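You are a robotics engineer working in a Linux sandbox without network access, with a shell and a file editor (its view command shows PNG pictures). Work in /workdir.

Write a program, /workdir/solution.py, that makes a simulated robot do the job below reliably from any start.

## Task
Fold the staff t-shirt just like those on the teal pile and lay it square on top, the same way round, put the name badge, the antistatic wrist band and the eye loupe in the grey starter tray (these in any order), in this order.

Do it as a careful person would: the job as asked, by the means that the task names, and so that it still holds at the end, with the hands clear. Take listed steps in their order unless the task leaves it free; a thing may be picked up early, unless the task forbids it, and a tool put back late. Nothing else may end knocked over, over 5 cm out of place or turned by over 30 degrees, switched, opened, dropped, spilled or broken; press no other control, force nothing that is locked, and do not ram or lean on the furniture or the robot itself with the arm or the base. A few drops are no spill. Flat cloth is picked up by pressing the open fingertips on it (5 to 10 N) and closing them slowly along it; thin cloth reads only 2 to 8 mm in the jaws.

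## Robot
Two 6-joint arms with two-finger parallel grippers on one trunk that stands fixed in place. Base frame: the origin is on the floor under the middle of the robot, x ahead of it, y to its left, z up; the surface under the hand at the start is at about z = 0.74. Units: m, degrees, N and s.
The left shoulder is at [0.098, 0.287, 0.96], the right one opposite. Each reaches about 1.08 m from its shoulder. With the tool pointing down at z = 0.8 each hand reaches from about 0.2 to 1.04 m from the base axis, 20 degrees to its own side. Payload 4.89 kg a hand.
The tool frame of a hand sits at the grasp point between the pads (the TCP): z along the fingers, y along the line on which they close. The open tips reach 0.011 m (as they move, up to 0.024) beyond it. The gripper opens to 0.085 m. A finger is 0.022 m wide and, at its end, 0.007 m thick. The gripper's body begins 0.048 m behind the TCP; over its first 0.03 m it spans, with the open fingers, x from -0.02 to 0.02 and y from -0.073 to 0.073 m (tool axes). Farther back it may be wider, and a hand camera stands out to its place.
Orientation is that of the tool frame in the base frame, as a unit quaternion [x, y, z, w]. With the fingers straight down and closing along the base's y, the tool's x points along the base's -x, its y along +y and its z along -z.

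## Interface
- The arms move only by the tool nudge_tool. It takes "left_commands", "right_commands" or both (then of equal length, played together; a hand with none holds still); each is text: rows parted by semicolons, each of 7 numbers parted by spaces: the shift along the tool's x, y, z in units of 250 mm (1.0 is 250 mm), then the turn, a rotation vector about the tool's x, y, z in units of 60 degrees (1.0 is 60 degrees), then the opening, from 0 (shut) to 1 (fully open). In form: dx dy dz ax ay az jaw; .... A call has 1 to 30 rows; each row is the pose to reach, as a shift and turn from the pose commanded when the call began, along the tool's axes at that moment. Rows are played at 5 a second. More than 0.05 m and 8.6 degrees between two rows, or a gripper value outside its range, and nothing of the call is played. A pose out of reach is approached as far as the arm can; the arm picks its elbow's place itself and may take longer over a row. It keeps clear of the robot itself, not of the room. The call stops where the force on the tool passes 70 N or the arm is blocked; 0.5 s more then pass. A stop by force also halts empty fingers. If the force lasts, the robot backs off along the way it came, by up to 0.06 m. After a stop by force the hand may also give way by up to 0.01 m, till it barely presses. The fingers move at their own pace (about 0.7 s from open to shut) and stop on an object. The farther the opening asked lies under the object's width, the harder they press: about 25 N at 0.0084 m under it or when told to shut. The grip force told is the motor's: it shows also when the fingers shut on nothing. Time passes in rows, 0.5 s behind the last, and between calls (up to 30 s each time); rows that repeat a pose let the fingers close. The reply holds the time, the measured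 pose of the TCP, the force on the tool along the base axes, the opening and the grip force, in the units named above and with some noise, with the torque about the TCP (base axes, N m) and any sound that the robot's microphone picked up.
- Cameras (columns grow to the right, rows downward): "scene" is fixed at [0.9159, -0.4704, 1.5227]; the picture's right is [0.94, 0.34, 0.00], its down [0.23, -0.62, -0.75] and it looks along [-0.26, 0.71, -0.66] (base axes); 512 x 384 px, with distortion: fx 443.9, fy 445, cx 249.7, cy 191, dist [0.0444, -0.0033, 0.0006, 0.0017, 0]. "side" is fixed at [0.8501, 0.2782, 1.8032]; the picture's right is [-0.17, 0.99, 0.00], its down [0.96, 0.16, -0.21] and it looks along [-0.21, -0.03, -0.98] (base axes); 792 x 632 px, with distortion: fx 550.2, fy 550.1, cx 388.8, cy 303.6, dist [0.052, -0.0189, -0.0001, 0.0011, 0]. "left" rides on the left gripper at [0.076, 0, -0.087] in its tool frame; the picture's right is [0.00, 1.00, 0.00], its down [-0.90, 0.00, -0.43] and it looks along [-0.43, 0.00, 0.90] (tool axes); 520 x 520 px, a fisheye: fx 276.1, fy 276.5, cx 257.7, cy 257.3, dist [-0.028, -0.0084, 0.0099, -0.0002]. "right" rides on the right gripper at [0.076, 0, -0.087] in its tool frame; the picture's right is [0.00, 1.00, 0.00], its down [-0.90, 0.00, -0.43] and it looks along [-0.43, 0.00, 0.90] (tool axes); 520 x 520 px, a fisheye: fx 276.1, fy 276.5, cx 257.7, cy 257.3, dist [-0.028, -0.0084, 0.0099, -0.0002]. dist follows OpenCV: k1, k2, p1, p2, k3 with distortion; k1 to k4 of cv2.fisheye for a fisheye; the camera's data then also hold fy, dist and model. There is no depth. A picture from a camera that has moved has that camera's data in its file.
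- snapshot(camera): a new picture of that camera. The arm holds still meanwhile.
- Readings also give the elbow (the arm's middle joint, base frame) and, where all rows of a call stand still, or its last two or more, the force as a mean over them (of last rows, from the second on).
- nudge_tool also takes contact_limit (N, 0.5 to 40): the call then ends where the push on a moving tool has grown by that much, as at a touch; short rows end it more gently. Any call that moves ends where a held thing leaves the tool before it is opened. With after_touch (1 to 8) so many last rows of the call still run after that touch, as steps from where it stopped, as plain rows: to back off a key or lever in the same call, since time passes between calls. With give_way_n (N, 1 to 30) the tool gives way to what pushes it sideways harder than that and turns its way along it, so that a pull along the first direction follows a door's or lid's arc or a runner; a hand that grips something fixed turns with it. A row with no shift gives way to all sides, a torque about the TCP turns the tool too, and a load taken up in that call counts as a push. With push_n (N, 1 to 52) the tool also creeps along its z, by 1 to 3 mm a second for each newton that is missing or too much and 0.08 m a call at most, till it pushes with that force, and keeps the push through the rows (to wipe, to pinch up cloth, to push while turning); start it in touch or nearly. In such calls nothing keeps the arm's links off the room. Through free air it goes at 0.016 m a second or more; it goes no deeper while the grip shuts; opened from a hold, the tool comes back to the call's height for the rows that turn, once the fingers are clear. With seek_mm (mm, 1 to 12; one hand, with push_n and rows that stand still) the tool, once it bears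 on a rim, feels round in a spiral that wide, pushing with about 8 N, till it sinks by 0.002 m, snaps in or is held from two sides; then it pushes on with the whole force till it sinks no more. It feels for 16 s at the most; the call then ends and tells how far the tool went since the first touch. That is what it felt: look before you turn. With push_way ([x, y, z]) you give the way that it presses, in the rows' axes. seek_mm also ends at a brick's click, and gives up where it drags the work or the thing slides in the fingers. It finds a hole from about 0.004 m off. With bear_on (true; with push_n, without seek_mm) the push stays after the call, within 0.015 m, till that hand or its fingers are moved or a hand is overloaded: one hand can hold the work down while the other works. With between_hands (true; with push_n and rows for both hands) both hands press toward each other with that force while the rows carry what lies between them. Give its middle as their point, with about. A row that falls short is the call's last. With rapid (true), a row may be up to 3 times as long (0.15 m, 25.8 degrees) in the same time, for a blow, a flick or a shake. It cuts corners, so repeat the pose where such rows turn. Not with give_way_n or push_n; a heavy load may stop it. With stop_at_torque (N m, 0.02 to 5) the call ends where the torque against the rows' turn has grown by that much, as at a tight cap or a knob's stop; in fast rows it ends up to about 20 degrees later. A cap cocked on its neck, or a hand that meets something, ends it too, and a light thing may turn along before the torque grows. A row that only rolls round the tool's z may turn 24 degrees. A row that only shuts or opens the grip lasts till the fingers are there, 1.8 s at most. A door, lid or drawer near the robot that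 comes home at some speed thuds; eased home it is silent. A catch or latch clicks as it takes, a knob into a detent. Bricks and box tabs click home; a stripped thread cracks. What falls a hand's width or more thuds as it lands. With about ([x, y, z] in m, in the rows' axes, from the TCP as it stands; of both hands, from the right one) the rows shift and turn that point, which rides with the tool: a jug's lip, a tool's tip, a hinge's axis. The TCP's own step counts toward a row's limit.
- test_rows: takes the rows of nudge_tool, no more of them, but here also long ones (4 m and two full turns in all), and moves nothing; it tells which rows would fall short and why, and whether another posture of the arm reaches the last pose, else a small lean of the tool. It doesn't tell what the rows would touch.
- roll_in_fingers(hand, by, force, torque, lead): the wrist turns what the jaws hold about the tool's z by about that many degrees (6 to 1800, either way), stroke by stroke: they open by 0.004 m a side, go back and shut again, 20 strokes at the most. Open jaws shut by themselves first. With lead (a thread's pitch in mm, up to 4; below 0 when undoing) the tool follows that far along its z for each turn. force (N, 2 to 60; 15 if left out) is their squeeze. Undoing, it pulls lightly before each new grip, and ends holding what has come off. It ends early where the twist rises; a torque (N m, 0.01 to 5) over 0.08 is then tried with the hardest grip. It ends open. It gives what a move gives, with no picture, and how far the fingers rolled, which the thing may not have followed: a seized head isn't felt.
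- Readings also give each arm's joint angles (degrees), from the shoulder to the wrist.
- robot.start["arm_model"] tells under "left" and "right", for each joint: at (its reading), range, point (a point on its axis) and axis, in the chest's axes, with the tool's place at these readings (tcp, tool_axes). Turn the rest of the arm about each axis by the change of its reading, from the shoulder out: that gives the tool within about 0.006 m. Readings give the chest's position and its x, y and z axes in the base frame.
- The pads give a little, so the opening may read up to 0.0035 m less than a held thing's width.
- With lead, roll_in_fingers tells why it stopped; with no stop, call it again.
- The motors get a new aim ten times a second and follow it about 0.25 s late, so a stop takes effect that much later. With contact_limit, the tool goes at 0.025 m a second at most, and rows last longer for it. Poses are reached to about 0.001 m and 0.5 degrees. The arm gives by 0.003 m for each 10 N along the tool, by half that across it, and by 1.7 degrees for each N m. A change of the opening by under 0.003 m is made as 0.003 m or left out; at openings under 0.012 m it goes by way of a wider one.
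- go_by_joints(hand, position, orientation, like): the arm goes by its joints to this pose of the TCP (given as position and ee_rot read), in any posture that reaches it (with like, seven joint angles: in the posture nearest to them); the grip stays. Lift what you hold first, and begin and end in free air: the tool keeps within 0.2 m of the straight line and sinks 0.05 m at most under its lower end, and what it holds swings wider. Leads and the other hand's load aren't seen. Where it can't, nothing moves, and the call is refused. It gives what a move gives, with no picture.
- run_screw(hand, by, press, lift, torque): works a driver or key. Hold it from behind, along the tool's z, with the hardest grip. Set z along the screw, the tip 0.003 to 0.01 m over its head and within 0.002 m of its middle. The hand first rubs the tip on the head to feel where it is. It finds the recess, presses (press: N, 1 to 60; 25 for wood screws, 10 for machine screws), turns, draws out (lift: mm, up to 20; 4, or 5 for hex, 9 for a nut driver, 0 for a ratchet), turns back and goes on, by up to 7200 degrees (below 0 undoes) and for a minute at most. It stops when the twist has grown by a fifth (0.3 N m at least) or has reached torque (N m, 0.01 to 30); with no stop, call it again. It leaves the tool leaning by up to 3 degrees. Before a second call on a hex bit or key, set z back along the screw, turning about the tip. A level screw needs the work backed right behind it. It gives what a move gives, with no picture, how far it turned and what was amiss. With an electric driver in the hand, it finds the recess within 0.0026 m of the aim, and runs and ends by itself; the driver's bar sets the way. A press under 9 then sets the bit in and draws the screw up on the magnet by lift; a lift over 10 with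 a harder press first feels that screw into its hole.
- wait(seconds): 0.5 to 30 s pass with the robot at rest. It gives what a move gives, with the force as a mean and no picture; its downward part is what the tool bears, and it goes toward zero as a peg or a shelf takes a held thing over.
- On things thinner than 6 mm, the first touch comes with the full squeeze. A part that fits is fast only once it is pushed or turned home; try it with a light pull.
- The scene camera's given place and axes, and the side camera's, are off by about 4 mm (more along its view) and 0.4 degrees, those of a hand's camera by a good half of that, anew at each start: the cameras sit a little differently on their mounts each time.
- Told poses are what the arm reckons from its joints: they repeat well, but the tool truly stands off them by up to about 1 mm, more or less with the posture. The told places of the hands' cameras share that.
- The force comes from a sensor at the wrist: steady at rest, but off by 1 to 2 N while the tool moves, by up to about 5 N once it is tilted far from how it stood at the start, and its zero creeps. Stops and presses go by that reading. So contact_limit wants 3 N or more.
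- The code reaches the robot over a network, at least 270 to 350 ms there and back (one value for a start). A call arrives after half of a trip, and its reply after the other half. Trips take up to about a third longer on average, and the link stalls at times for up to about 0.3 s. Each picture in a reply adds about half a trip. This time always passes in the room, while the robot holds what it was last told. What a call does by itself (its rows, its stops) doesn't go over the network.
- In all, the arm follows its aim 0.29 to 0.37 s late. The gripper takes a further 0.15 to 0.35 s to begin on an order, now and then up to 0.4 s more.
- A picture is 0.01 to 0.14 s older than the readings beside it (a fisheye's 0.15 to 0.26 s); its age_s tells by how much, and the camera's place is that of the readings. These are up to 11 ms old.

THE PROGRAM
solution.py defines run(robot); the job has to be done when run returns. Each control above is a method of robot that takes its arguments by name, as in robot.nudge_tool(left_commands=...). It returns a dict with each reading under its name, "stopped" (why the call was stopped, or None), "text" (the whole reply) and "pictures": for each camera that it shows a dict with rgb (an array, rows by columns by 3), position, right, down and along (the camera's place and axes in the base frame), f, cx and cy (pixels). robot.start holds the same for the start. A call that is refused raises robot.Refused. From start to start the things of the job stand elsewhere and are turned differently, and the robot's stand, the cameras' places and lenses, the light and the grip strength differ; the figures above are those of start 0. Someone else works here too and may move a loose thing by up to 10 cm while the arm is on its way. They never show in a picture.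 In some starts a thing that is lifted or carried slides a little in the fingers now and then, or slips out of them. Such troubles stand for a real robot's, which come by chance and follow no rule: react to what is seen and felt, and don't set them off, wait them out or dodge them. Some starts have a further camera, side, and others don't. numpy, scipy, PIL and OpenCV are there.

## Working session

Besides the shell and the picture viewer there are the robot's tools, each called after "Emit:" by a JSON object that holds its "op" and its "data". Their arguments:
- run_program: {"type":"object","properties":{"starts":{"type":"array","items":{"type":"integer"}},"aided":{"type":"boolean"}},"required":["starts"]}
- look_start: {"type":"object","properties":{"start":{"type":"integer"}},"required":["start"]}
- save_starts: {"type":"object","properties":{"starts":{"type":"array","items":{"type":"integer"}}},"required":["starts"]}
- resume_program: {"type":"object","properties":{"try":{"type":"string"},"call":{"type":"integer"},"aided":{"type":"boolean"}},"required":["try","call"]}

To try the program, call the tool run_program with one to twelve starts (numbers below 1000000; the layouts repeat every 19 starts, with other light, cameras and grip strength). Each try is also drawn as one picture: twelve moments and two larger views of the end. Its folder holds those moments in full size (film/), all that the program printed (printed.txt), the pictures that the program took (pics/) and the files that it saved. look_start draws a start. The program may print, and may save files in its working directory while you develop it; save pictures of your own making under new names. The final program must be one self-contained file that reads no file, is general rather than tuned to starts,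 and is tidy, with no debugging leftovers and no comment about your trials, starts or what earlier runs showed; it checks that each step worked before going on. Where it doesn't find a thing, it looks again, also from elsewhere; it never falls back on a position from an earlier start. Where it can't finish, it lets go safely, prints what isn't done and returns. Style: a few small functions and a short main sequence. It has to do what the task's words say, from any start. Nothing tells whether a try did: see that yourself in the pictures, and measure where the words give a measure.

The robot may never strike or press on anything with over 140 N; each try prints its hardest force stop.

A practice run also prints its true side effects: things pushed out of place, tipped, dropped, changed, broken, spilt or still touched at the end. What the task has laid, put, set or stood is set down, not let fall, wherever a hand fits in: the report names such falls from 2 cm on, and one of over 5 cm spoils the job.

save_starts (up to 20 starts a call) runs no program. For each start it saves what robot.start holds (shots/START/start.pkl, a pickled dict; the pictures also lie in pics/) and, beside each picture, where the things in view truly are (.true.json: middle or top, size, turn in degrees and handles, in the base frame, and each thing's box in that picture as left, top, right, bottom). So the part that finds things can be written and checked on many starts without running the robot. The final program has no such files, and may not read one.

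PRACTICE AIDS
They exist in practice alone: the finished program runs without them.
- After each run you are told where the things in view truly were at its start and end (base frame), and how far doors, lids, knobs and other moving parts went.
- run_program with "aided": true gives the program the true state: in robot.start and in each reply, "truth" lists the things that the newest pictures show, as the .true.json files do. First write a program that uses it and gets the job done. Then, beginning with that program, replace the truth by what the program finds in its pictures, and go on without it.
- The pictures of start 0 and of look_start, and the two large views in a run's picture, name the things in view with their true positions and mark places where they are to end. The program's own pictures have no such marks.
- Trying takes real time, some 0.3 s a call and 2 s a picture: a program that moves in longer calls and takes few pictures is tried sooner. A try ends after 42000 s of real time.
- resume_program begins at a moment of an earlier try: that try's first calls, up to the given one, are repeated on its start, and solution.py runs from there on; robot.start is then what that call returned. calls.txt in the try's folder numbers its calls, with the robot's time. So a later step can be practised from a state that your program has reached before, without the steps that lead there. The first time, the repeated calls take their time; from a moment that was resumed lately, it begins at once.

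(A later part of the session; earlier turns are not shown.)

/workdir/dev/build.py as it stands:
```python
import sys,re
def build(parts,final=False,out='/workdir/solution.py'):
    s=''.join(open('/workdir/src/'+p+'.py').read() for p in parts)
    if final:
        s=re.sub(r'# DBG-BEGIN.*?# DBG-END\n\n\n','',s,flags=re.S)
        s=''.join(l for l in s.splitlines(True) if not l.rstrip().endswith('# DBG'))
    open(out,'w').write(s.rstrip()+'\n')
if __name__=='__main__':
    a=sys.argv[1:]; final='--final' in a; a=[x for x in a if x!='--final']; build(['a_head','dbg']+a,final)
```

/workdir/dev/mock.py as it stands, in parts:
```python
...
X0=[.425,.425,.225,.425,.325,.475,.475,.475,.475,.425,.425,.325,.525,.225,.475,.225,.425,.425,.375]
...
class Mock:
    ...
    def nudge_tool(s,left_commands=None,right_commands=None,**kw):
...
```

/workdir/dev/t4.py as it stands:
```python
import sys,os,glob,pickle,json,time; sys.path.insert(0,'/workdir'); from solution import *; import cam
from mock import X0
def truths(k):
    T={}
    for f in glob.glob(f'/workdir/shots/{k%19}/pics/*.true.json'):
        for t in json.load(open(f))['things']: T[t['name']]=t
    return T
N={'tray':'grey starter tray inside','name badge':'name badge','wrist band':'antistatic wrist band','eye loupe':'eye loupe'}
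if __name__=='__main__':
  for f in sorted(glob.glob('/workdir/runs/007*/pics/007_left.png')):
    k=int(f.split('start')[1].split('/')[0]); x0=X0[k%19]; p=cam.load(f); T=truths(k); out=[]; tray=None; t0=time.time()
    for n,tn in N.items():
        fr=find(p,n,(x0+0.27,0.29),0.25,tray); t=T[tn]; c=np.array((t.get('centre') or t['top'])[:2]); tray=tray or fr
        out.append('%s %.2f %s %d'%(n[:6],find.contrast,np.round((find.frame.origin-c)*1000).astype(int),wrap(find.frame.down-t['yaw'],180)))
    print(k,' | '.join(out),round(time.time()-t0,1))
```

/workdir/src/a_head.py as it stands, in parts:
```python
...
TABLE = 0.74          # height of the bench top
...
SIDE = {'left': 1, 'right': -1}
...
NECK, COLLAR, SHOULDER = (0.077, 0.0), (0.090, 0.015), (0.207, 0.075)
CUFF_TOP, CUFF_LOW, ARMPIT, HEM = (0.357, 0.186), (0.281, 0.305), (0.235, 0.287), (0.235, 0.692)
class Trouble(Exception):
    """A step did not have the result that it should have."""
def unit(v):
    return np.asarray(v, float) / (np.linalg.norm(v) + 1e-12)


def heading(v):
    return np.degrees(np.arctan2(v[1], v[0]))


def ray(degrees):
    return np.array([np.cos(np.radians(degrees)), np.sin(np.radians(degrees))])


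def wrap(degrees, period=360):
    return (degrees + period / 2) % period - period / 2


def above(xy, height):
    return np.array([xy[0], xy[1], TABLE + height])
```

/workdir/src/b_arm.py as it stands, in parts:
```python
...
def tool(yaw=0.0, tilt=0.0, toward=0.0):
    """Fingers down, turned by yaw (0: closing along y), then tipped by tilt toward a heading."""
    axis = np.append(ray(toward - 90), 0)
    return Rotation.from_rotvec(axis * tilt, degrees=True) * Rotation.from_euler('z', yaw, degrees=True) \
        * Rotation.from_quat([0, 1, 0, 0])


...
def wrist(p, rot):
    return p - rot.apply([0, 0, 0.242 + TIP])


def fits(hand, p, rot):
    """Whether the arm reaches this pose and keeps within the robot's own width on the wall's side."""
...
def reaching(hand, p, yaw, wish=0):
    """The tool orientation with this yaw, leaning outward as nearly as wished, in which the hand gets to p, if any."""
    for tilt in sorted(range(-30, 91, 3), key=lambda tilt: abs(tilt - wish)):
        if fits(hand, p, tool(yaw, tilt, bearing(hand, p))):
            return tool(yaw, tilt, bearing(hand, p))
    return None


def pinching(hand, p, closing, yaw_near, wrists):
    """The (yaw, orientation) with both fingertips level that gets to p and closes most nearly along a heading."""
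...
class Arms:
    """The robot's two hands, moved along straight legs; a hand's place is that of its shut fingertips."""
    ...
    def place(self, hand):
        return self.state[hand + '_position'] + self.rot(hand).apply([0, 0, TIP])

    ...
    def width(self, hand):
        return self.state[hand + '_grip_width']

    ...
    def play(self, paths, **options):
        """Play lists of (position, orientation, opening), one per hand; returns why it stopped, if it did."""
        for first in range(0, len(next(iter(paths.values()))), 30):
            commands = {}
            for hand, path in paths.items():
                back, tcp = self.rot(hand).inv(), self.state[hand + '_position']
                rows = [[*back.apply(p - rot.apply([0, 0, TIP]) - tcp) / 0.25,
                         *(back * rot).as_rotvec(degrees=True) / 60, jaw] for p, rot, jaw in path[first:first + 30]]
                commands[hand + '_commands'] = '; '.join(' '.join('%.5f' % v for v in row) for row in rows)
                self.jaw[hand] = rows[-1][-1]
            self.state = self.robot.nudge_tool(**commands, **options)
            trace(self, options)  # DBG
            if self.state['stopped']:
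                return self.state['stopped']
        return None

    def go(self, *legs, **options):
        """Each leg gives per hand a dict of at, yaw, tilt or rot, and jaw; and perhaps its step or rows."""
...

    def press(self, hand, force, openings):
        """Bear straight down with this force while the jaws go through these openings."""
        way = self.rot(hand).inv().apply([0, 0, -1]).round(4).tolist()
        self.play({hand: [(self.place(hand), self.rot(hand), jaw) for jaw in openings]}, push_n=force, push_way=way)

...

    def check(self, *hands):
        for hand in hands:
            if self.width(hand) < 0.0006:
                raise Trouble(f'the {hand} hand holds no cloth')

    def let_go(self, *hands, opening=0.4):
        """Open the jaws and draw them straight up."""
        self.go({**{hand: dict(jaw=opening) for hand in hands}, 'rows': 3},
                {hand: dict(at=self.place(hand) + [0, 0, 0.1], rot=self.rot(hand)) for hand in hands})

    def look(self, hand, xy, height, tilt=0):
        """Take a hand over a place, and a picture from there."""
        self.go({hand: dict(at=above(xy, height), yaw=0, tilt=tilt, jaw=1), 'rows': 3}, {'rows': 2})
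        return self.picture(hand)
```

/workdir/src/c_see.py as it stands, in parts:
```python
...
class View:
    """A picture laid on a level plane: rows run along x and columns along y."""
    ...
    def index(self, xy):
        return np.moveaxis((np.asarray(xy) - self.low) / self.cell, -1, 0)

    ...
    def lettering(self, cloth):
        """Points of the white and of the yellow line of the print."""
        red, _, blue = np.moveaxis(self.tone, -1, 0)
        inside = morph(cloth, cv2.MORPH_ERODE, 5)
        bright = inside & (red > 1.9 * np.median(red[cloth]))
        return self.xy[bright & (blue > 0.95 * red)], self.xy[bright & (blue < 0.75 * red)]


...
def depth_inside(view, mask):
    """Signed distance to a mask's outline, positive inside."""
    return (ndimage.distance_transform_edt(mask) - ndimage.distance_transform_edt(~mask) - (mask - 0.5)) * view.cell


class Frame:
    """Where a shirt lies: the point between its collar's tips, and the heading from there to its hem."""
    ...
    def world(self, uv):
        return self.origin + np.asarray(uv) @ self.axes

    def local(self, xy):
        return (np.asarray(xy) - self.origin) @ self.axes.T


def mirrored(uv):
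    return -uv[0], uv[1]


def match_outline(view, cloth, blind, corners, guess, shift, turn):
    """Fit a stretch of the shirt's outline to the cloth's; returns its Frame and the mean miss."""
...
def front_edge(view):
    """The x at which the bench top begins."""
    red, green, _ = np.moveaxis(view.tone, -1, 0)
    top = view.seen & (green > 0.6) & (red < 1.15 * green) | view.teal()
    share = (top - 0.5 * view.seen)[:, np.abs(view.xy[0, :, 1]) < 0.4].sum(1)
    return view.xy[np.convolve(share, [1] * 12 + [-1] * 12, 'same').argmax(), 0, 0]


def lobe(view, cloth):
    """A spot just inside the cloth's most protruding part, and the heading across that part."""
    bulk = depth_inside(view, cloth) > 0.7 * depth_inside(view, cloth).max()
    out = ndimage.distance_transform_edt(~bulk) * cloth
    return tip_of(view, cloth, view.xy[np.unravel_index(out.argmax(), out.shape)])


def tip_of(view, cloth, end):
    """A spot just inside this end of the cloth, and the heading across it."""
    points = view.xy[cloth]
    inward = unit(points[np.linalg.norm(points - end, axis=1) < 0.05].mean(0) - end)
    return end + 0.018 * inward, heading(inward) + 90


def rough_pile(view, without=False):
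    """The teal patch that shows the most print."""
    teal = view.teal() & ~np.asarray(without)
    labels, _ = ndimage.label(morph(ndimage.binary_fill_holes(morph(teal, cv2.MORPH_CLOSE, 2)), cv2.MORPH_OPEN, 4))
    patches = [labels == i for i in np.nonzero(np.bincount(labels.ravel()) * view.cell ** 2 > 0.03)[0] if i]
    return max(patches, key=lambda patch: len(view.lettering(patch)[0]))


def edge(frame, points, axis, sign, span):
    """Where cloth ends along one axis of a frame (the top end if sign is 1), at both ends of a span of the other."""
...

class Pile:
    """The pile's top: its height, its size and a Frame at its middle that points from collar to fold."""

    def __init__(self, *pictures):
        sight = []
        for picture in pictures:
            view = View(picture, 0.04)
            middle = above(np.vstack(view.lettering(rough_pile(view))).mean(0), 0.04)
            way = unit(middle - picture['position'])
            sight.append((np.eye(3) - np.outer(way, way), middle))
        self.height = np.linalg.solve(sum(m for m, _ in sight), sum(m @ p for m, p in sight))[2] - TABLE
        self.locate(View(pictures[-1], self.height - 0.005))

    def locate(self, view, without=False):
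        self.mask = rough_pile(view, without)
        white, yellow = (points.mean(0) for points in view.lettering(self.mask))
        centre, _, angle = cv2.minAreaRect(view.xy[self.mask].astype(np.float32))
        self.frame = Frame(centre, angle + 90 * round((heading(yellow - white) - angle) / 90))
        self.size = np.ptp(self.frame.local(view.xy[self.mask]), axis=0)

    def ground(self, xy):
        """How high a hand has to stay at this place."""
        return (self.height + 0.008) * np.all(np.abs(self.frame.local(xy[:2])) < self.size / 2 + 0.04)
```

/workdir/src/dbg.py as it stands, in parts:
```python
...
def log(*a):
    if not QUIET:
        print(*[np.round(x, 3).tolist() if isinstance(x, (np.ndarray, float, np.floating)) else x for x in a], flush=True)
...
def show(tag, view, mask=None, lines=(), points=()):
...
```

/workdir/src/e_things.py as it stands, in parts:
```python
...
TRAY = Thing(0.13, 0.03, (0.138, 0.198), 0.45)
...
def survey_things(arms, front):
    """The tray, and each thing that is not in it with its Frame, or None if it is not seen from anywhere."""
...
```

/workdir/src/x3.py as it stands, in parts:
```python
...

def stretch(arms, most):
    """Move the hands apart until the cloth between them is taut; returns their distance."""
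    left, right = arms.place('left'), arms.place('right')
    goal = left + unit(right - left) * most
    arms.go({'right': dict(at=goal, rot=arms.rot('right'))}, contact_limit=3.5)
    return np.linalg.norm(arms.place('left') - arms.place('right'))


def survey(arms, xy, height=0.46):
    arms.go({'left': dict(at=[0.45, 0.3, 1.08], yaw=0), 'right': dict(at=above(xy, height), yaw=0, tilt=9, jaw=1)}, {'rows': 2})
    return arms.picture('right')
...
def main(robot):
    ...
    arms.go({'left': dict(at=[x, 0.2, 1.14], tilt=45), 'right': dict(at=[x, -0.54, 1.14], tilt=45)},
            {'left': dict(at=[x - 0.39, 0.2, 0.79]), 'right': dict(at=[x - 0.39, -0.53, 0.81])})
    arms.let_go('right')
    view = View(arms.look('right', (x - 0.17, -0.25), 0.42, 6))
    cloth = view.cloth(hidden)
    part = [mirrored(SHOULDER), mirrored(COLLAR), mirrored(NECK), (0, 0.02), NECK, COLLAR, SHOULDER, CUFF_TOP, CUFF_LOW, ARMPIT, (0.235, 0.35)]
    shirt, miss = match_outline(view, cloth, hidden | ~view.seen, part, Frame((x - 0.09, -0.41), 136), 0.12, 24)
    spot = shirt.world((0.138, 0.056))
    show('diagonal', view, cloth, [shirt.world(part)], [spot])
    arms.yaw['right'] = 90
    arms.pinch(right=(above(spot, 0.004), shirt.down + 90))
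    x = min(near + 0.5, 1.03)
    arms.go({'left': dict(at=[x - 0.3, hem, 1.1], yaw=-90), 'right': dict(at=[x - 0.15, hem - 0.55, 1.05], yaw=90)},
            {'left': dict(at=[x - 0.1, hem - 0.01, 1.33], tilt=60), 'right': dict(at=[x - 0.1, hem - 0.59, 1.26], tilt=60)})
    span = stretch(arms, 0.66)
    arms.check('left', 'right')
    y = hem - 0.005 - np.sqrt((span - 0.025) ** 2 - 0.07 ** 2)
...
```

```bash
cd /workdir; grep -h -A0 "push_n" runs/00[89]*/trace.txt >/dev/null; for d in runs/00[89]*; do grep "push_n" $d/trace.txt | sed -n 2p | sed -E 's/.*l\[([^]]*)\].*w([0-9.]+) r.*/\1 \2/' | tr '\n' '|'; done; echo
python3 - <<'E'
s=open('/workdir/src/b_arm.py').read()
a=s.index("    def press(self"); b=s.index("    def check(self")
s=s[:a]+'''    def press(self, hands, opening):
        """Bear straight down on the cloth while the jaws close along it."""
        ways = [self.rot(hand).inv().apply([0, 0, -1]) for hand in hands]
        if ways[0] @ ways[-1] < 0.97:
            for hand in hands:
                self.press([hand], opening)
            return
        self.play({hand: [(self.place(hand), self.rot(hand), opening * share) for share in (1, 1, 2 / 3, 1 / 3, 0, 0)]
                   for hand in hands}, push_n=7, push_way=unit(sum(ways)).round(4).tolist())

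    def pinch(self, opening=0.5, least=0.0015, **spots):
        """Pinch up cloth; a spot is a place on its surface and a heading, into the cloth, along which to close."""
        over, near, wrists = {}, {}, []
        for hand, (p, closing) in spots.items():
            yaw, rot = pinching(hand, p, closing, self.yaw[hand], wrists)
            wrists.append(wrist(p, rot))
            over[hand] = dict(at=p + [0, 0, 0.07], yaw=yaw, rot=rot, jaw=opening)
            near[hand] = dict(at=p + [0, 0, 0.002], rot=rot)
        self.go(over, {**near, 'step': 0.02})
        self.press(list(spots), opening)
        log('pinch', *[round(self.width(hand) * 1000, 1) for hand in spots])  # DBG
        for hand, (p, closing) in spots.items():
            if self.width(hand) < least:
                deeper = p + [*0.008 * ray(closing), 0.002]
                self.go({hand: dict(at=p + [0, 0, 0.01], rot=self.rot(hand), jaw=opening + 0.15), 'rows': 3},
                        {hand: dict(at=deeper, rot=self.rot(hand)), 'rows': 2})
                self.press([hand], opening + 0.15)
                log('again', round(self.width(hand) * 1000, 1))  # DBG
        self.check(*spots)

    def holds(self, hand):
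        return self.jaw[hand] == 0 and self.width(hand) > 0.0006

'''+s[b:]
s=s.replace("            if self.width(hand) < 0.0006:\n","            if not self.holds(hand):\n")
s=s.replace("""            self.state = self.robot.nudge_tool(**commands, **options)
""","""            try:
                self.state = self.robot.nudge_tool(**commands, **options)
            except self.robot.Refused as refusal:
                raise Trouble(refusal) from None
""")
open('/workdir/src/b_arm.py','w').write(s)

s=open('/workdir/src/c_see.py').read()
s=s.replace('''def lobe(view, cloth):
    """A spot just inside the cloth's most protruding part, and the heading across that part."""
    bulk = depth_inside(view, cloth) > 0.7 * depth_inside(view, cloth).max()
    out = ndimage.distance_transform_edt(~bulk) * cloth
''','''def lobe(view, cloth, allowed):
    """A spot just inside the cloth's most protruding part, and the heading across that part."""
    bulk = depth_inside(view, cloth) > 0.7 * depth_inside(view, cloth).max()
    out = ndimage.distance_transform_edt(~bulk) * cloth * allowed
    if not out.any():
        raise Trouble('the shirt is not to be seen')
''')
s=s.replace('''    return max(patches, key=lambda patch: len(view.lettering(patch)[0]))
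''','''    if not any(all(map(len, view.lettering(patch))) for patch in patches):
        raise Trouble('the pile is not to be seen')
    return max(patches, key=lambda patch: len(view.lettering(patch)[0]))
''')
a=s.index("class Pile:")
s=s[:a]+'''class Pile:
    """The pile's top: its height, its size and a Frame at its middle that points from collar to fold."""

    def __init__(self, *pictures):
        sight = []
        for picture in pictures:
            view = View(picture, 0.04)
            middle = above(np.vstack(view.lettering(rough_pile(view))).mean(0), 0.04)
            way = unit(middle - picture['position'])
            sight.append((np.eye(3) - np.outer(way, way), middle))
        self.height = np.linalg.solve(sum(m for m, _ in sight), sum(m @ p for m, p in sight))[2] - TABLE
        self.size = self.locate(View(pictures[-1], self.height - 0.005))

    def locate(self, view, without=False):
        """Take the pile's Frame from this view; returns the size of its outline."""
        mask = rough_pile(view, without)
        white, yellow = (points.mean(0) for points in view.lettering(mask))
        centre, _, angle = cv2.minAreaRect(view.xy[mask].astype(np.float32))
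        self.frame = Frame(centre, angle + 90 * round((heading(yellow - white) - angle) / 90))
        return np.ptp(self.frame.local(view.xy[mask]), axis=0)

    def covers(self, xy, margin):
        return (np.abs(self.frame.local(xy)) < self.size / 2 + margin).all(-1)
'''
open('/workdir/src/c_see.py','w').write(s)
E
cat > src/d_shirt.py <<'E'
# ---------------------------------------------------------------- the shirt

INSET = 0.027         # how far inside a folded edge it is pinched


class Bench:
    """The bench's front edge, the pile, and the free lane to the left of the pile in which the shirt is folded."""

    def __init__(self, arms):
        self.front = front_edge(View(arms.look('right', (0.55, -0.18), 0.5, 12), 0))
        self.near = max(self.front + 0.055, 0.38)
        tray, things = survey_things(arms, self.front)
        if not tray:
            raise Trouble('the tray is not to be seen')
        edges = [tray.world(np.multiply(TRAY.mark, (side, -1)) / 2)[1] for side in (-1, 1)]
        self.left = min(0.24, *edges, *[frame.origin[1] - 0.035 for frame in things.values() if frame]) - 0.015
        first = survey(arms, (self.front + 0.2, -0.18), 0.52)
        view = View(first, 0.01)
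        self.pile = Pile(first, arms.look('right', view.xy[rough_pile(view)].mean(0) + [0.02, 0], 0.36))
        self.home = self.pile.frame.origin
        lack = self.home[1] + self.pile.size[0] / 2 + 0.715 - self.left
        self.aside = self.home - [0, min(lack, 0.09) if lack > 0.005 else 0]
        log('bench', self.front, self.left, self.home, self.pile.size, self.pile.height, 'lack', lack)  # DBG

    def shirt_in(self, picture, height=0.004):
        """A view of the lane, the shirt's mask in it, and the mask of where the shirt could not be told."""
        view = View(picture, height)
        eye, xy = picture['position'], view.xy
        at_top = xy + (eye[:2] - xy) * self.pile.height / (eye[2] - TABLE)
        hidden = self.pile.covers(xy, 0.01) | self.pile.covers(at_top, 0.01)
        return view, view.cloth(hidden), hidden | ~view.seen


def survey(arms, xy, height=0.46):
    """A picture from the right hand, with the left one out of the way."""
    arms.go({'left': dict(at=[0.45, 0.3, 1.08], yaw=0), 'right': dict(at=above(xy, height), yaw=0, tilt=9, jaw=1)},
            {'rows': 2})
    return arms.picture('right')


def slide_pile(arms, pile, goal):
    """Push the pile sideways by its lowest shirt, with the open fingers, until it is seen at the goal."""
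    for _ in range(3):
        if abs(goal[1] - pile.frame.origin[1]) < 0.012:
            return
        way = pile.frame.axes[0] * np.sign(pile.frame.axes[0] @ (goal - pile.frame.origin))
        rot = tool(wrap(heading(way), 180) % 180, 10, heading(way))
        start, end = pile.frame.origin - way * (pile.size[0] / 2 + 0.035), goal - way * (pile.size[0] / 2 + 0.012)
        arms.go({'right': dict(at=above(start, 0.14), rot=rot, jaw=1)},
                {'right': dict(at=above(start, -0.007), rot=rot), 'step': 0.025},
                {'right': dict(at=above(end, -0.007), rot=rot), 'step': 0.015})
        arms.go(*[{'right': dict(at=above(end - way * 0.025, height), rot=rot)} for height in (-0.004, 0.14)])
        view = View(arms.look('right', goal + [0.02, 0], 0.36), pile.height - 0.005)
        size = pile.locate(view, np.abs(view.xy[..., 1] - goal[1]) > pile.size[0] / 2 + 0.025)
        log('slid', pile.frame.origin - goal, pile.frame.down, size)  # DBG
    raise Trouble('the pile does not slide')


def hang(arms, bench, hand, y):
    """Lift the shirt in one hand until it hangs clear of the bench; returns the x at which it hangs."""
    x = min(bench.front + 0.25, 0.66)
    rest = {'left': dict(at=[0.45, 0.3, 1.08]), 'right': dict(at=[0.5, -0.45, 1.08])}
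    arms.go({**rest, hand: dict(at=[x - 0.05, arms.place(hand)[1] / 2 - 0.04, 1.1], yaw=-30 * SIDE[hand])},
            {hand: dict(at=[x, y, 1.53], tilt=72)}, {'rows': 3})
    arms.check(hand)
    return x


def left_tip(view, cloth):
    if not cloth.any():
        raise Trouble('the shirt is not to be seen')
    return tip_of(view, cloth, view.xy[cloth][view.xy[cloth][:, 1].argmax()])


def trail(arms, bench):
    """Hang the shirt from the right hand and draw it out over the bench; returns the spot that hung lowest."""
    x = hang(arms, bench, 'right', 0.03)
    if V['drop']:  # DBG
        V['drop'] -= 1; arms.go({'right': dict(jaw=0.5), 'rows': 6}); arms.check('right')  # DBG
    arms.go({'right': dict(at=[x, -0.42, 1.12], yaw=10, tilt=21), 'left': dict(at=[x - 0.02, 0.08, 1.02], yaw=0, jaw=1)})
    arms.check('right')
    view, cloth, _ = bench.shirt_in(arms.picture('left'))
    spot = left_tip(view, cloth)
    show('trail', view, cloth, points=[spot[0]])  # DBG
    if spot[0][1] > -0.04:
        return spot
    arms.go({'right': dict(at=[x, -0.44, 0.8])})
    arms.let_go('right')
    return left_tip(*bench.shirt_in(survey(arms, (x, -0.2)))[:2])


def lay_diagonal(arms, bench, span):
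    """Spread the shirt between the hands and lay it down, the left hand holding on; returns how it lies."""
    x, y = np.clip(bench.front + 0.47, 0.77, 0.9), min(0.2, bench.left + 0.02)
    arms.go({'left': dict(at=arms.place('left') + [0, 0, 0.25])},
            {'left': dict(at=[x, y, 1.23], yaw=-70, tilt=45), 'right': dict(at=[x, y - span, 1.23], yaw=40, tilt=45)},
            {'rows': 3})
    arms.check('left', 'right')
    arms.go({'left': dict(at=[x, y, 1.14], tilt=45), 'right': dict(at=[x, y - span, 1.14], tilt=45)},
            {'left': dict(at=[x - 0.39, y, 0.79]), 'right': dict(at=[x - 0.39, y - span + 0.01, 0.81])})
    arms.let_go('right')
    view, cloth, blind = bench.shirt_in(arms.look('right', (x - 0.17, y - 0.45), 0.42, 6))
    top = [mirrored(SHOULDER), mirrored(COLLAR), mirrored(NECK), (0, 0.02), NECK, COLLAR, SHOULDER, CUFF_TOP, CUFF_LOW,
           ARMPIT, (ARMPIT[0], 0.35)]
    shirt, miss = match_outline(view, cloth, blind, top, Frame((x - 0.09, y - 0.61), 136), 0.12, 24)
    log('diagonal', miss, len(view.lettering(cloth)[0]), shirt.local(arms.place('left')[:2]))  # DBG
    show('diagonal', view, cloth, [shirt.world(top)], [shirt.world((0.15, 0.062))])  # DBG
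    return shirt if miss < 0.006 else None, view, cloth


def take_by_side(arms, bench):
    """From any heap, end with the left hand on a corner of the hem and the right on the shoulder above it.

    A shirt held by any spot hangs lowest by a cuff or a corner of the hem, and held by that, by the opposite one.
    """
    view, cloth, _ = bench.shirt_in(survey(arms, (bench.front + 0.2, -0.15), 0.52), 0.01)
    x, y = np.moveaxis(view.xy, -1, 0)
    spot, across = lobe(view, cloth, (x > bench.front + 0.02) & (y < bench.left))
    show('heap', view, cloth, points=[spot])  # DBG
    for _ in range(6):
        arms.pinch(right=(above(spot, 0.008), across))
        spot, across = trail(arms, bench)
        if not arms.holds('right'):
            continue
        arms.yaw['left'] = -60
        arms.pinch(left=(above(spot, 0.004), across))
        shirt, view, cloth = lay_diagonal(arms, bench, 0.74 + min(0, spot[1] - 0.02))
        if shirt and len(view.lettering(cloth)[0]) > 60:
            arms.yaw['right'] = 90
            arms.pinch(right=(above(shirt.world((0.15, 0.062)), 0.004), shirt.down + 90))
            return
        corner = arms.place('left')[:2]
        arms.go({'left': dict(at=above(corner, 0.015))})
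        arms.let_go('left')
        view, cloth, _ = bench.shirt_in(survey(arms, (bench.near + 0.15, -0.1)))
        points = view.xy[cloth]
        end = shirt.world(CUFF_TOP) if shirt else corner
        spot, across = tip_of(view, cloth, points[np.linalg.norm(points - end, axis=1).argmin()])
        show('next', view, cloth, points=[spot])  # DBG
    raise Trouble('the shirt does not open out')


def lay_flat(arms, bench):
    """Lay the shirt on its face along the lane, with the held side and its sleeve folded onto the back."""
    near, hem, x = bench.near, bench.left - 0.005, min(bench.near + 0.5, 1.03)
    arms.go({'left': dict(at=[x - 0.3, hem, 1.1], yaw=-90), 'right': dict(at=[x - 0.15, hem - 0.55, 1.05], yaw=90)},
            {'left': dict(at=[x - 0.1, hem, 1.33], tilt=60), 'right': dict(at=[x - 0.1, hem - 0.58, 1.26], tilt=60)})
    left, right = arms.place('left'), arms.place('right')
    arms.go({'right': dict(at=left + 0.66 * unit(right - left), rot=arms.rot('right'))}, contact_limit=3.5)
    arms.check('left', 'right')
    y = hem - np.sqrt((np.linalg.norm(arms.place('left') - arms.place('right')) - 0.025) ** 2 - 0.07 ** 2)

    def both(x, z, tilt, step=0.044):
        return {'left': dict(at=[x, hem, z + 0.07], tilt=tilt), 'right': dict(at=[x, y, z], tilt=tilt), 'step': step}
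    arms.go(both(x, 1.25, 75), {'rows': 3}, both(x - 0.02, 1.2, 75), both(near + 0.22, 0.98, 45, 0.035),
            both(near, 0.755, 30, 0.03), {'left': dict(at=[near + 0.07, hem - 0.005, 0.755]), 'step': 0.02})
    arms.check('left', 'right')
    arms.let_go('left', 'right')


def double(arms, bench):
    """Fold the flat shirt's hem up to its shoulders; returns the shirt's Frame."""
    view, cloth, blind = bench.shirt_in(survey(arms, (bench.near + 0.19, bench.left - 0.42)))
    side = [COLLAR, SHOULDER, CUFF_TOP, CUFF_LOW, ARMPIT, HEM, (-0.05, HEM[1])]
    shirt, miss = match_outline(view, cloth, blind, side, Frame((bench.near + 0.14, bench.left - 0.69), 90), 0.07, 12)
    show('flat', view, cloth, [shirt.world(side)])  # DBG
    points = view.xy[cloth]
    crease, corner = (edge(shirt, points, 0, -1, span) for span in ((0.14, 0.62), (0.64, 0.68)))
    log('flat', miss, shirt.down, 'crease', crease, corner, len(view.lettering(cloth)[0]))  # DBG
    if miss > 0.007 or len(view.lettering(cloth)[0]) > 60 or np.abs(crease + bench.pile.size[0] / 2).max() > 0.028:
        raise Trouble('the shirt does not lie flat on its face')
    far = next(u for u in np.arange(0.17, -1, -0.01)
               if fits('right', above(shirt.world((u, HEM[1])), 0), tool(-90, -27, -90)))
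    span = corner[1] + INSET, far
    spots = dict(zip(SIDE, zip(span, edge(shirt, points, 1, 1, span) - 0.02)))
    arms.yaw.update(left=-90, right=-90)
    arms.pinch(least=0.003, **{hand: (above(shirt.world(uv), 0.005), shirt.down - 90) for hand, uv in spots.items()})
    log('hem', np.array(list(spots.values())))  # DBG
    middle = bench.pile.size[1] + V['slack']
    arms.go({**{hand: dict(at=above(shirt.world((u, middle)), V['apex'])) for hand, (u, v) in spots.items()}, 'step': 0.035},
            {**{hand: dict(at=above(shirt.world((u, 2 * middle - v)), 0.025)) for hand, (u, v) in spots.items()},
             'step': 0.03})
    arms.check('left', 'right')
    arms.let_go('left', 'right', opening=0.5)
    return shirt


def take_by_crease(arms, frame, points, sign, height):
    """Pinch all layers at both ends of a packet's creased side; returns the middle's distance ahead of the hands'."""
    top = np.percentile(frame.local(points)[:, 1], 0.15)
    crease = edge(frame, points, 0, sign, (top + 0.13, top + 0.29)).mean()
    fold = edge(frame, points, 1, 1, sorted((crease - 0.02 * sign, crease - 0.12 * sign))).mean()
    inward = frame.down + 90 * sign
    spots = {hand: (above(frame.world((crease - INSET * sign, v)), height + 0.012), inward)
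             for hand, v in (('left', fold - 0.027), ('right', top + 0.095))}
    log('crease', crease, 'top', top, 'length', fold - top)  # DBG
    arms.yaw.update(left=frame.down - 180, right=frame.down - 180)
    arms.pinch(0.6, 0.005, **spots)
    return (top + fold) / 2 - frame.local(arms.place('left')[:2] / 2 + arms.place('right')[:2] / 2)[1], inward


def fold_under(arms, frame, width, height, grip):
    """Hang the doubled shirt from its crease and lay it face up into a Frame, with its other side folded under."""
    offset, inward = grip
    left, right = arms.place('left'), arms.place('right')
    span, was, yaws = np.linalg.norm(left - right), heading(left - right), dict(arms.yaw)
    turn = wrap(frame.down - was)

    def pose(middle, z, share=1, step=0.044):
        half = ray(was + turn * share) * span / 2
        return {hand: dict(at=above(middle + SIDE[hand] * half, height + z), yaw=yaws[hand] + turn * share)
                for hand in SIDE} | {'step': step}

    def over(u, z):
        return pose(frame.world((u, -offset)), z, step=0.025)
    peeled, turning = (left + right)[:2] / 2 + 0.2 * ray(inward), -width / 2 - V['out']
    start = frame.world((turning + 0.24, -offset))
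    arms.go(pose(peeled, 0.22, 0, 0.03), *[pose(peeled + (start - peeled) * t, 0.51, t) for t in np.linspace(0, 1, 4)],
            {'rows': 5})
    arms.check('left', 'right')
    arms.go(over(turning, 0.27), over(turning, 0.27 - V['dip']), over(width / 2 - INSET, 0.016))
    arms.check('left', 'right')
    arms.let_go('left', 'right', opening=0.6)


def within_reach(pile):
    """The place to its left at which both hands reach across the pile."""
    corner = pile.frame.world((-pile.size[0] / 2 - V['out'] - 0.02, pile.size[1] / 2 - 0.015))
    shift = next(shift for shift in np.arange(0, 1, 0.01)
                 if all(reaching('left', above(corner + [0, shift], pile.height + z), 0) for z in (0.15, 0.28)))
    return pile.frame.origin + [0, shift]


def report(tag, view, cloth, frame, size):  # DBG
    points = view.xy[cloth]  # DBG
    box = np.array([[1, 1], [1, -1], [-1, -1], [-1, 1], [1, 1]]) / 2  # DBG
    show(tag, view, cloth, [frame.world(box * size)])  # DBG
    log(tag, *[edge(frame, points, 0, s, (-0.11, 0.15)) for s in (-1, 1)], edge(frame, points, 1, 1, (-0.09, 0.11)), 'box', frame.local(points).min(0), frame.local(points).max(0), 'print', frame.local(np.vstack(view.lettering(cloth))).mean(0))  # DBG


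def fold_onto_pile(arms, bench):
    pile = bench.pile
    slide_pile(arms, pile, bench.aside)
    take_by_side(arms, bench)
    lay_flat(arms, bench)
    shirt = double(arms, bench)
    view, cloth, _ = bench.shirt_in(survey(arms, shirt.world((0.05, 0.2))), 0.008)
    show('double', view, cloth)  # DBG
    place = within_reach(pile)
    park = Frame(place + [0, pile.size[0] + 0.05], pile.frame.down)
    fold_under(arms, park, pile.size[0], 0, take_by_crease(arms, shirt, view.xy[cloth], -1, 0))
    view, cloth, _ = bench.shirt_in(survey(arms, park.origin - [0.02, 0], 0.38), 0.012)
    report('parked', view, cloth, park, pile.size)  # DBG
    for _ in range(V['again']):  # DBG
        fold_under(arms, park, pile.size[0], 0, take_by_crease(arms, park, view.xy[cloth], 1, 0))  # DBG
        view, cloth, _ = bench.shirt_in(survey(arms, park.origin - [0.02, 0], 0.38), 0.012)  # DBG
        report('parked', view, cloth, park, pile.size)  # DBG
    slide_pile(arms, pile, place)
    fold_under(arms, pile.frame, pile.size[0], pile.height, take_by_crease(arms, park, view.xy[cloth], 1, 0))
    view = View(survey(arms, pile.frame.origin - [0.02, 0], 0.38), pile.height + 0.008)
    report('laid', view, view.cloth(), pile.frame, pile.size)  # DBG
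    slide_pile(arms, pile, bench.home)


def clear_lane(arms, bench):
    """After a mishap, put the shirt down in the lane, off the pile, and free the hands."""
    pile = bench.pile
    holder = next((hand for hand in ('right', 'left') if arms.holds(hand)), None)
    arms.let_go(*[hand for hand in SIDE if hand != holder])
    if not holder:
        return
    y = bench.left - 0.15
    x = hang(arms, bench, holder, y)
    arms.go({holder: dict(at=[x, y - 0.05, TABLE + 0.12])})
    arms.let_go(holder)


E
cat > src/x6.py <<'E'


import os
START = int(os.getcwd().split('start')[-1]) if 'start' in os.getcwd() else 0
V = dict(drop=0, slack=0.028, apex=0.25, out=0.01, dip=0.06, again=1)
V.update([dict(dip=0.001, out=0.035), dict(), dict(dip=0.11, out=0.0)][START // 19 % 3])


def run(robot):
    arms = Arms(robot)
    try:
        bench = Bench(arms)
        for attempt in range(2):
            try:
                fold_onto_pile(arms, bench)
                arms.look('right', bench.home + [0.05, 0.3], 0.15)
                break
            except Trouble as trouble:
                print('TROUBLE', trouble)
                if arms.state['time_s'] > 120:
                    break
                clear_lane(arms, bench)
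    except Exception as e:
        import traceback
        print('FAILED', repr(e)[:200], [f.lineno for f in traceback.extract_tb(e.__traceback__)])
E
python3 dev/build.py b_arm c_see d_shirt e_things x6
cat > dev/m1.py <<'E'
"""Dry run of the shirt's motions with made-up sightings."""
import sys,os; sys.path.insert(0,'/workdir'); import solution as S, numpy as np, cam
from mock import Mock,X0
from t4 import truths,N
os.makedirs('/tmp/mock',exist_ok=True); os.chdir('/tmp/mock'); S.QUIET=True; S.show=S.report=lambda *a,**k:None
S.log=lambda *a:print('    ',*[np.round(x,3) if not isinstance(x,str) else x for x in a]) if a[0] in('hem',) else None
PY={1:-.619,2:-.596,10:-.617,13:-.618,15:-.605,16:-.627,17:-.564,18:-.534}
fu=S.fold_under; sp=S.slide_pile; tb=S.take_by_crease; wr=S.within_reach
for k in map(int,sys.argv[1:]):
    k%=19; m=Mock(k); x0=m.x0; T=truths(k); own=T['teal staff t-shirt']['own_corners']; st={}
    S.front_edge=lambda v:x0
    S.find=lambda p,n,*a,**kw:S.Frame((T[N[n]].get('centre') or T[N[n]]['top'])[:2],T[N[n]]['yaw']%180)
    S.lobe=lambda v,c,a:(np.array(own[2][:2]),145)
    S.left_tip=lambda v,c:(np.array([min(x0+0.25,0.66),0.03]),10)
    def mo(v,c,b,p,g,s,t): st['n']=st.get('n',0)+1; return g,0
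    S.match_outline=mo
    S.View.cloth=lambda s,w=None:np.ones(s.seen.shape,bool)
    S.View.lettering=lambda s,c:[np.zeros((100*(st['n']%2),2))]*2
    S.rough_pile=lambda v:np.linalg.norm(v.xy-[x0+.23,-.63],axis=-1)<.1
    def init(s,*p): s.height=0.039; s.frame=S.Frame((x0+.226,PY.get(k,-.634)),181); s.size=np.array([.283,.353])
    S.Pile.__init__=init
    def slide(a,p,g): st['goal']=g; sp(a,p,g)
    S.slide_pile=slide
    def locate(s,v,w): s.frame=S.Frame(st['goal'],181)
    S.Pile.locate=locate
    S.edge=lambda f,p,ax,sg,span:np.array([1,1])*(0.143*sg if ax==0 else .695 if len(p)>9 else f.local(p)[:,1].max())
    S.take_by_crease=lambda a,f,p,sg,h:tb(a,f,f.world(np.array([[0,0],[0,.36]])-[0,.18*(sg>0)]),sg,h)
    def w(p): r=wr(p); print('     place',r.round(3)); return r
    S.within_reach=w
    print('== start',k,x0); S.run(m); print('time',round(m.t),'calls',m.n)
E
cd dev; python3 m1.py 0 2 5 12 15 17 18
```

```text
0.666, 0.037, 0.765 5.6|0.594, 0.03, 0.765 6.7|0.731, 0.009, 0.767 2.0|0.706, 0.026, 0.766 3.3|0.672, 0.077, 0.765 3.6|0.729, -0.004, 0.766 2.7|0.629, 0.056, 0.764 5.7|0.66, 0.062, 0.763 4.2|0.734, -0.015, 0.767 3.3|0.457, 0.031, 0.766 4.4|0.617, 0.049, 0.764 6.7|0.585, -0.005, 0.766 4.8|0.692, 0.053, 0.766 5.6|0.683, 0.028, 0.765 5.6|0.627, 0.013, 0.765 4.3|
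== start 0 0.425
     hem [[-0.116  0.675]
 [ 0.17   0.675]]
     place [ 0.651 -0.384]
  !! call 49 {'arms': 0.004} {'left': [0.5, 0.01, 1.27], 'right': [0.73, 0.01, 1.27]}
  !! call 50 {'arms': 0.006} {'left': [0.5, 0.04, 0.8], 'right': [0.73, 0.05, 0.8]}
  !! call 61 {'arms': 0.004} {'left': [0.5, 0.01, 1.27], 'right': [0.73, 0.01, 1.27]}
  !! call 62 {'arms': 0.005} {'left': [0.5, 0.04, 0.8], 'right': [0.73, 0.05, 0.8]}
  !! call 78 {'arms': 0.019} {'left': [0.49, -0.31, 1.31], 'right': [0.73, -0.32, 1.31]}
time 256 calls 90
== start 2 0.225
     hem [[-0.116  0.675]
 [ 0.17   0.675]]
     place [ 0.451 -0.445]
time 251 calls 89
== start 5 0.475
     hem [[-0.116  0.675]
 [ 0.13   0.675]]
     place [ 0.701 -0.354]
  !! call 45 {'arms': 0.006} {'left': [0.56, 0.03, 1.27], 'right': [0.78, -0.0, 1.27]}
  !! call 46 {'arms': -0.008} {'left': [0.55, 0.04, 1.27], 'right': [0.78, 0.04, 1.27]}
  !! call 47 {'arms': -0.009} {'left': [0.55, 0.07, 0.8], 'right': [0.78, 0.08, 0.8]}
  !! call 58 {'arms': -0.02} {'left': [0.55, 0.04, 1.27], 'right': [0.78, 0.04, 1.27]}
  !! call 59 {'arms': -0.009} {'left': [0.55, 0.07, 0.8], 'right': [0.78, 0.08, 0.8]}
  !! call 75 {'arms': 0.004} {'left': [0.54, -0.28, 1.31], 'right': [0.78, -0.29, 1.31]}
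time 245 calls 87
== start 12 0.525
     hem [[-0.116  0.675]
 [ 0.08   0.675]]
     place [ 0.751 -0.334]
  !! call 45 {'arms': 0.008} {'left': [0.61, 0.05, 1.27], 'right': [0.83, 0.02, 1.27]}
  !! call 46 {'arms': -0.009} {'left': [0.6, 0.06, 1.27], 'right': [0.82, 0.06, 1.27]}
  !! call 47 {'arms': -0.016} {'left': [0.6, 0.09, 0.8], 'right': [0.83, 0.09, 0.8]}
  !! call 58 {'arms': -0.021} {'left': [0.6, 0.06, 1.27], 'right': [0.82, 0.06, 1.27]}
  !! call 59 {'arms': -0.015} {'left': [0.6, 0.09, 0.8], 'right': [0.83, 0.09, 0.8]}
  !! call 75 {'arms': -0.005} {'left': [0.59, -0.26, 1.31], 'right': [0.83, -0.27, 1.31]}
time 245 calls 87
== start 15 0.225
     hem [[-0.116  0.675]
 [ 0.17   0.675]]
     place [ 0.451 -0.445]
time 253 calls 90
== start 17 0.425
     hem [[-0.116  0.675]
 [ 0.17   0.675]]
     place [ 0.651 -0.384]
  !! call 48 {'arms': 0.016} {'left': [0.51, -0.0, 1.27], 'right': [0.73, -0.03, 1.27]}
  !! call 49 {'arms': 0.004} {'left': [0.5, 0.01, 1.27], 'right': [0.73, 0.01, 1.27]}
  !! call 50 {'arms': 0.005} {'left': [0.5, 0.04, 0.8], 'right': [0.73, 0.05, 0.8]}
  !! call 61 {'arms': 0.004} {'left': [0.5, 0.01, 1.27], 'right': [0.73, 0.01, 1.27]}
  !! call 62 {'arms': 0.005} {'left': [0.5, 0.04, 0.8], 'right': [0.73, 0.05, 0.8]}
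  !! call 78 {'arms': 0.019} {'left': [0.49, -0.31, 1.31], 'right': [0.73, -0.32, 1.31]}
time 254 calls 90
== start 18 0.375
     hem [[-0.116  0.675]
 [ 0.17   0.675]]
     place [ 0.601 -0.404]
time 250 calls 89
```

```bash
cd /workdir; python3 - <<'E'
s=open('/workdir/src/d_shirt.py').read()
s=s.replace('''def lay_diagonal(arms, bench, span):
''','''def stretch(arms, most):
    """Move the right hand away from the left until the cloth between them is taut; returns their distance."""
    left = arms.place('left')
    arms.go({'right': dict(at=left + most * unit(arms.place('right') - left), rot=arms.rot('right'))}, contact_limit=3.5)
    arms.check('left', 'right')
    return np.linalg.norm(arms.place('right') - left)


def lay_diagonal(arms, bench):
''')
s=s.replace('''at=[x, y - span, 1.23], yaw=40, tilt=45)},
            {'rows': 3})
    arms.check('left', 'right')
''','''at=[x, y - 0.67, 1.23], yaw=40, tilt=45)})
    span = stretch(arms, 0.74)
''')
s=s.replace("lay_diagonal(arms, bench, 0.74 + min(0, spot[1] - 0.02))","lay_diagonal(arms, bench)")
s=s.replace('''    left, right = arms.place('left'), arms.place('right')
    arms.go({'right': dict(at=left + 0.66 * unit(right - left), rot=arms.rot('right'))}, contact_limit=3.5)
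    arms.check('left', 'right')
    y = hem - np.sqrt((np.linalg.norm(arms.place('left') - arms.place('right')) - 0.025) ** 2 - 0.07 ** 2)
''','''    y = hem - np.sqrt((stretch(arms, 0.66) - 0.025) ** 2 - 0.07 ** 2)
''')
s=s.replace('''        return {hand: dict(at=above(middle + SIDE[hand] * half, height + z), yaw=yaws[hand] + turn * share)
                for hand in SIDE} | {'step': step}''','''        return {hand: dict(at=above(middle + SIDE[hand] * half, height + z), yaw=yaws[hand] + turn * share,
                           tilt=15 * (hand == 'left')) for hand in SIDE} | {'step': step}''')
s=s.replace("pile.size[0] + 0.05]","pile.size[0] + 0.04]")
open('/workdir/src/d_shirt.py','w').write(s)
s=open('/workdir/dev/m1.py').read()
s=s.replace("if a[0] in('hem',) else None","if a[0] in('x',) else None")
open('/workdir/dev/m1.py','w').write(s)
E
python3 dev/build.py b_arm c_see d_shirt e_things x6; cd dev; python3 m1.py 0 5 8 12 13 17
```

```text
== start 0 0.425
     place [ 0.651 -0.384]
time 256 calls 91
== start 5 0.475
     place [ 0.701 -0.354]
  !! call 76 {'arms': 0.01} {'left': [0.54, -0.28, 1.31], 'right': [0.78, -0.29, 1.31]}
time 245 calls 88
== start 8 0.475
     place [ 0.701 -0.354]
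  !! call 80 {'arms': 0.01} {'left': [0.54, -0.28, 1.31], 'right': [0.78, -0.29, 1.31]}
time 260 calls 92
== start 12 0.525
     place [ 0.751 -0.334]
  !! call 59 {'arms': 0.004} {'left': [0.59, 0.05, 1.27], 'right': [0.82, 0.05, 1.27]}
  !! call 76 {'arms': 0.001} {'left': [0.59, -0.26, 1.31], 'right': [0.83, -0.27, 1.31]}
time 246 calls 88
== start 13 0.225
     place [ 0.451 -0.441]
  !! call 51 {'left trunk': 0.006} {'left': [0.29, -0.02, 0.8], 'right': [0.53, -0.02, 0.8]}
  !! call 52 {'left trunk': -0.008} {'left': [0.29, -0.0, 0.78], 'right': [0.53, -0.0, 0.78]}
  !! call 53 {'left trunk': -0.008} {'left': [0.29, -0.0, 0.88], 'right': [0.53, -0.0, 0.88]}
  !! call 63 {'left trunk': 0.006} {'left': [0.29, -0.02, 0.8], 'right': [0.53, -0.02, 0.8]}
  !! call 64 {'left trunk': -0.008} {'left': [0.29, -0.0, 0.78], 'right': [0.53, -0.0, 0.78]}
  !! call 65 {'left trunk': -0.008} {'left': [0.29, -0.0, 0.88], 'right': [0.53, -0.0, 0.88]}
time 251 calls 91
== start 17 0.425
     place [ 0.651 -0.384]
time 254 calls 91
```

```bash
cd /workdir; python3 - <<'E'
s=open('/workdir/src/d_shirt.py').read()
s=s.replace("tilt=15 * (hand == 'left'))","tilt=lean * (hand == 'left'))")
s=s.replace("""    turn = wrap(frame.down - was)
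""","""    turn, lean = wrap(frame.down - was), max(0, 100 * (frame.origin[0] - 0.51))    # keeps the wrists apart
""")
open('/workdir/src/d_shirt.py','w').write(s)
E
python3 dev/build.py b_arm c_see d_shirt e_things x6; cd dev; python3 m1.py 5 12 13 4
```

```text
== start 5 0.475
     place [ 0.701 -0.354]
  !! call 76 {'arms': 0.019} {'left': [0.54, -0.28, 1.31], 'right': [0.78, -0.29, 1.31]}
time 245 calls 88
== start 12 0.525
     place [ 0.751 -0.334]
  !! call 76 {'arms': 0.011} {'left': [0.59, -0.26, 1.31], 'right': [0.83, -0.27, 1.31]}
time 246 calls 88
== start 13 0.225
     place [ 0.451 -0.441]
time 251 calls 91
== start 4 0.325
     place [ 0.551 -0.414]
time 241 calls 87
```

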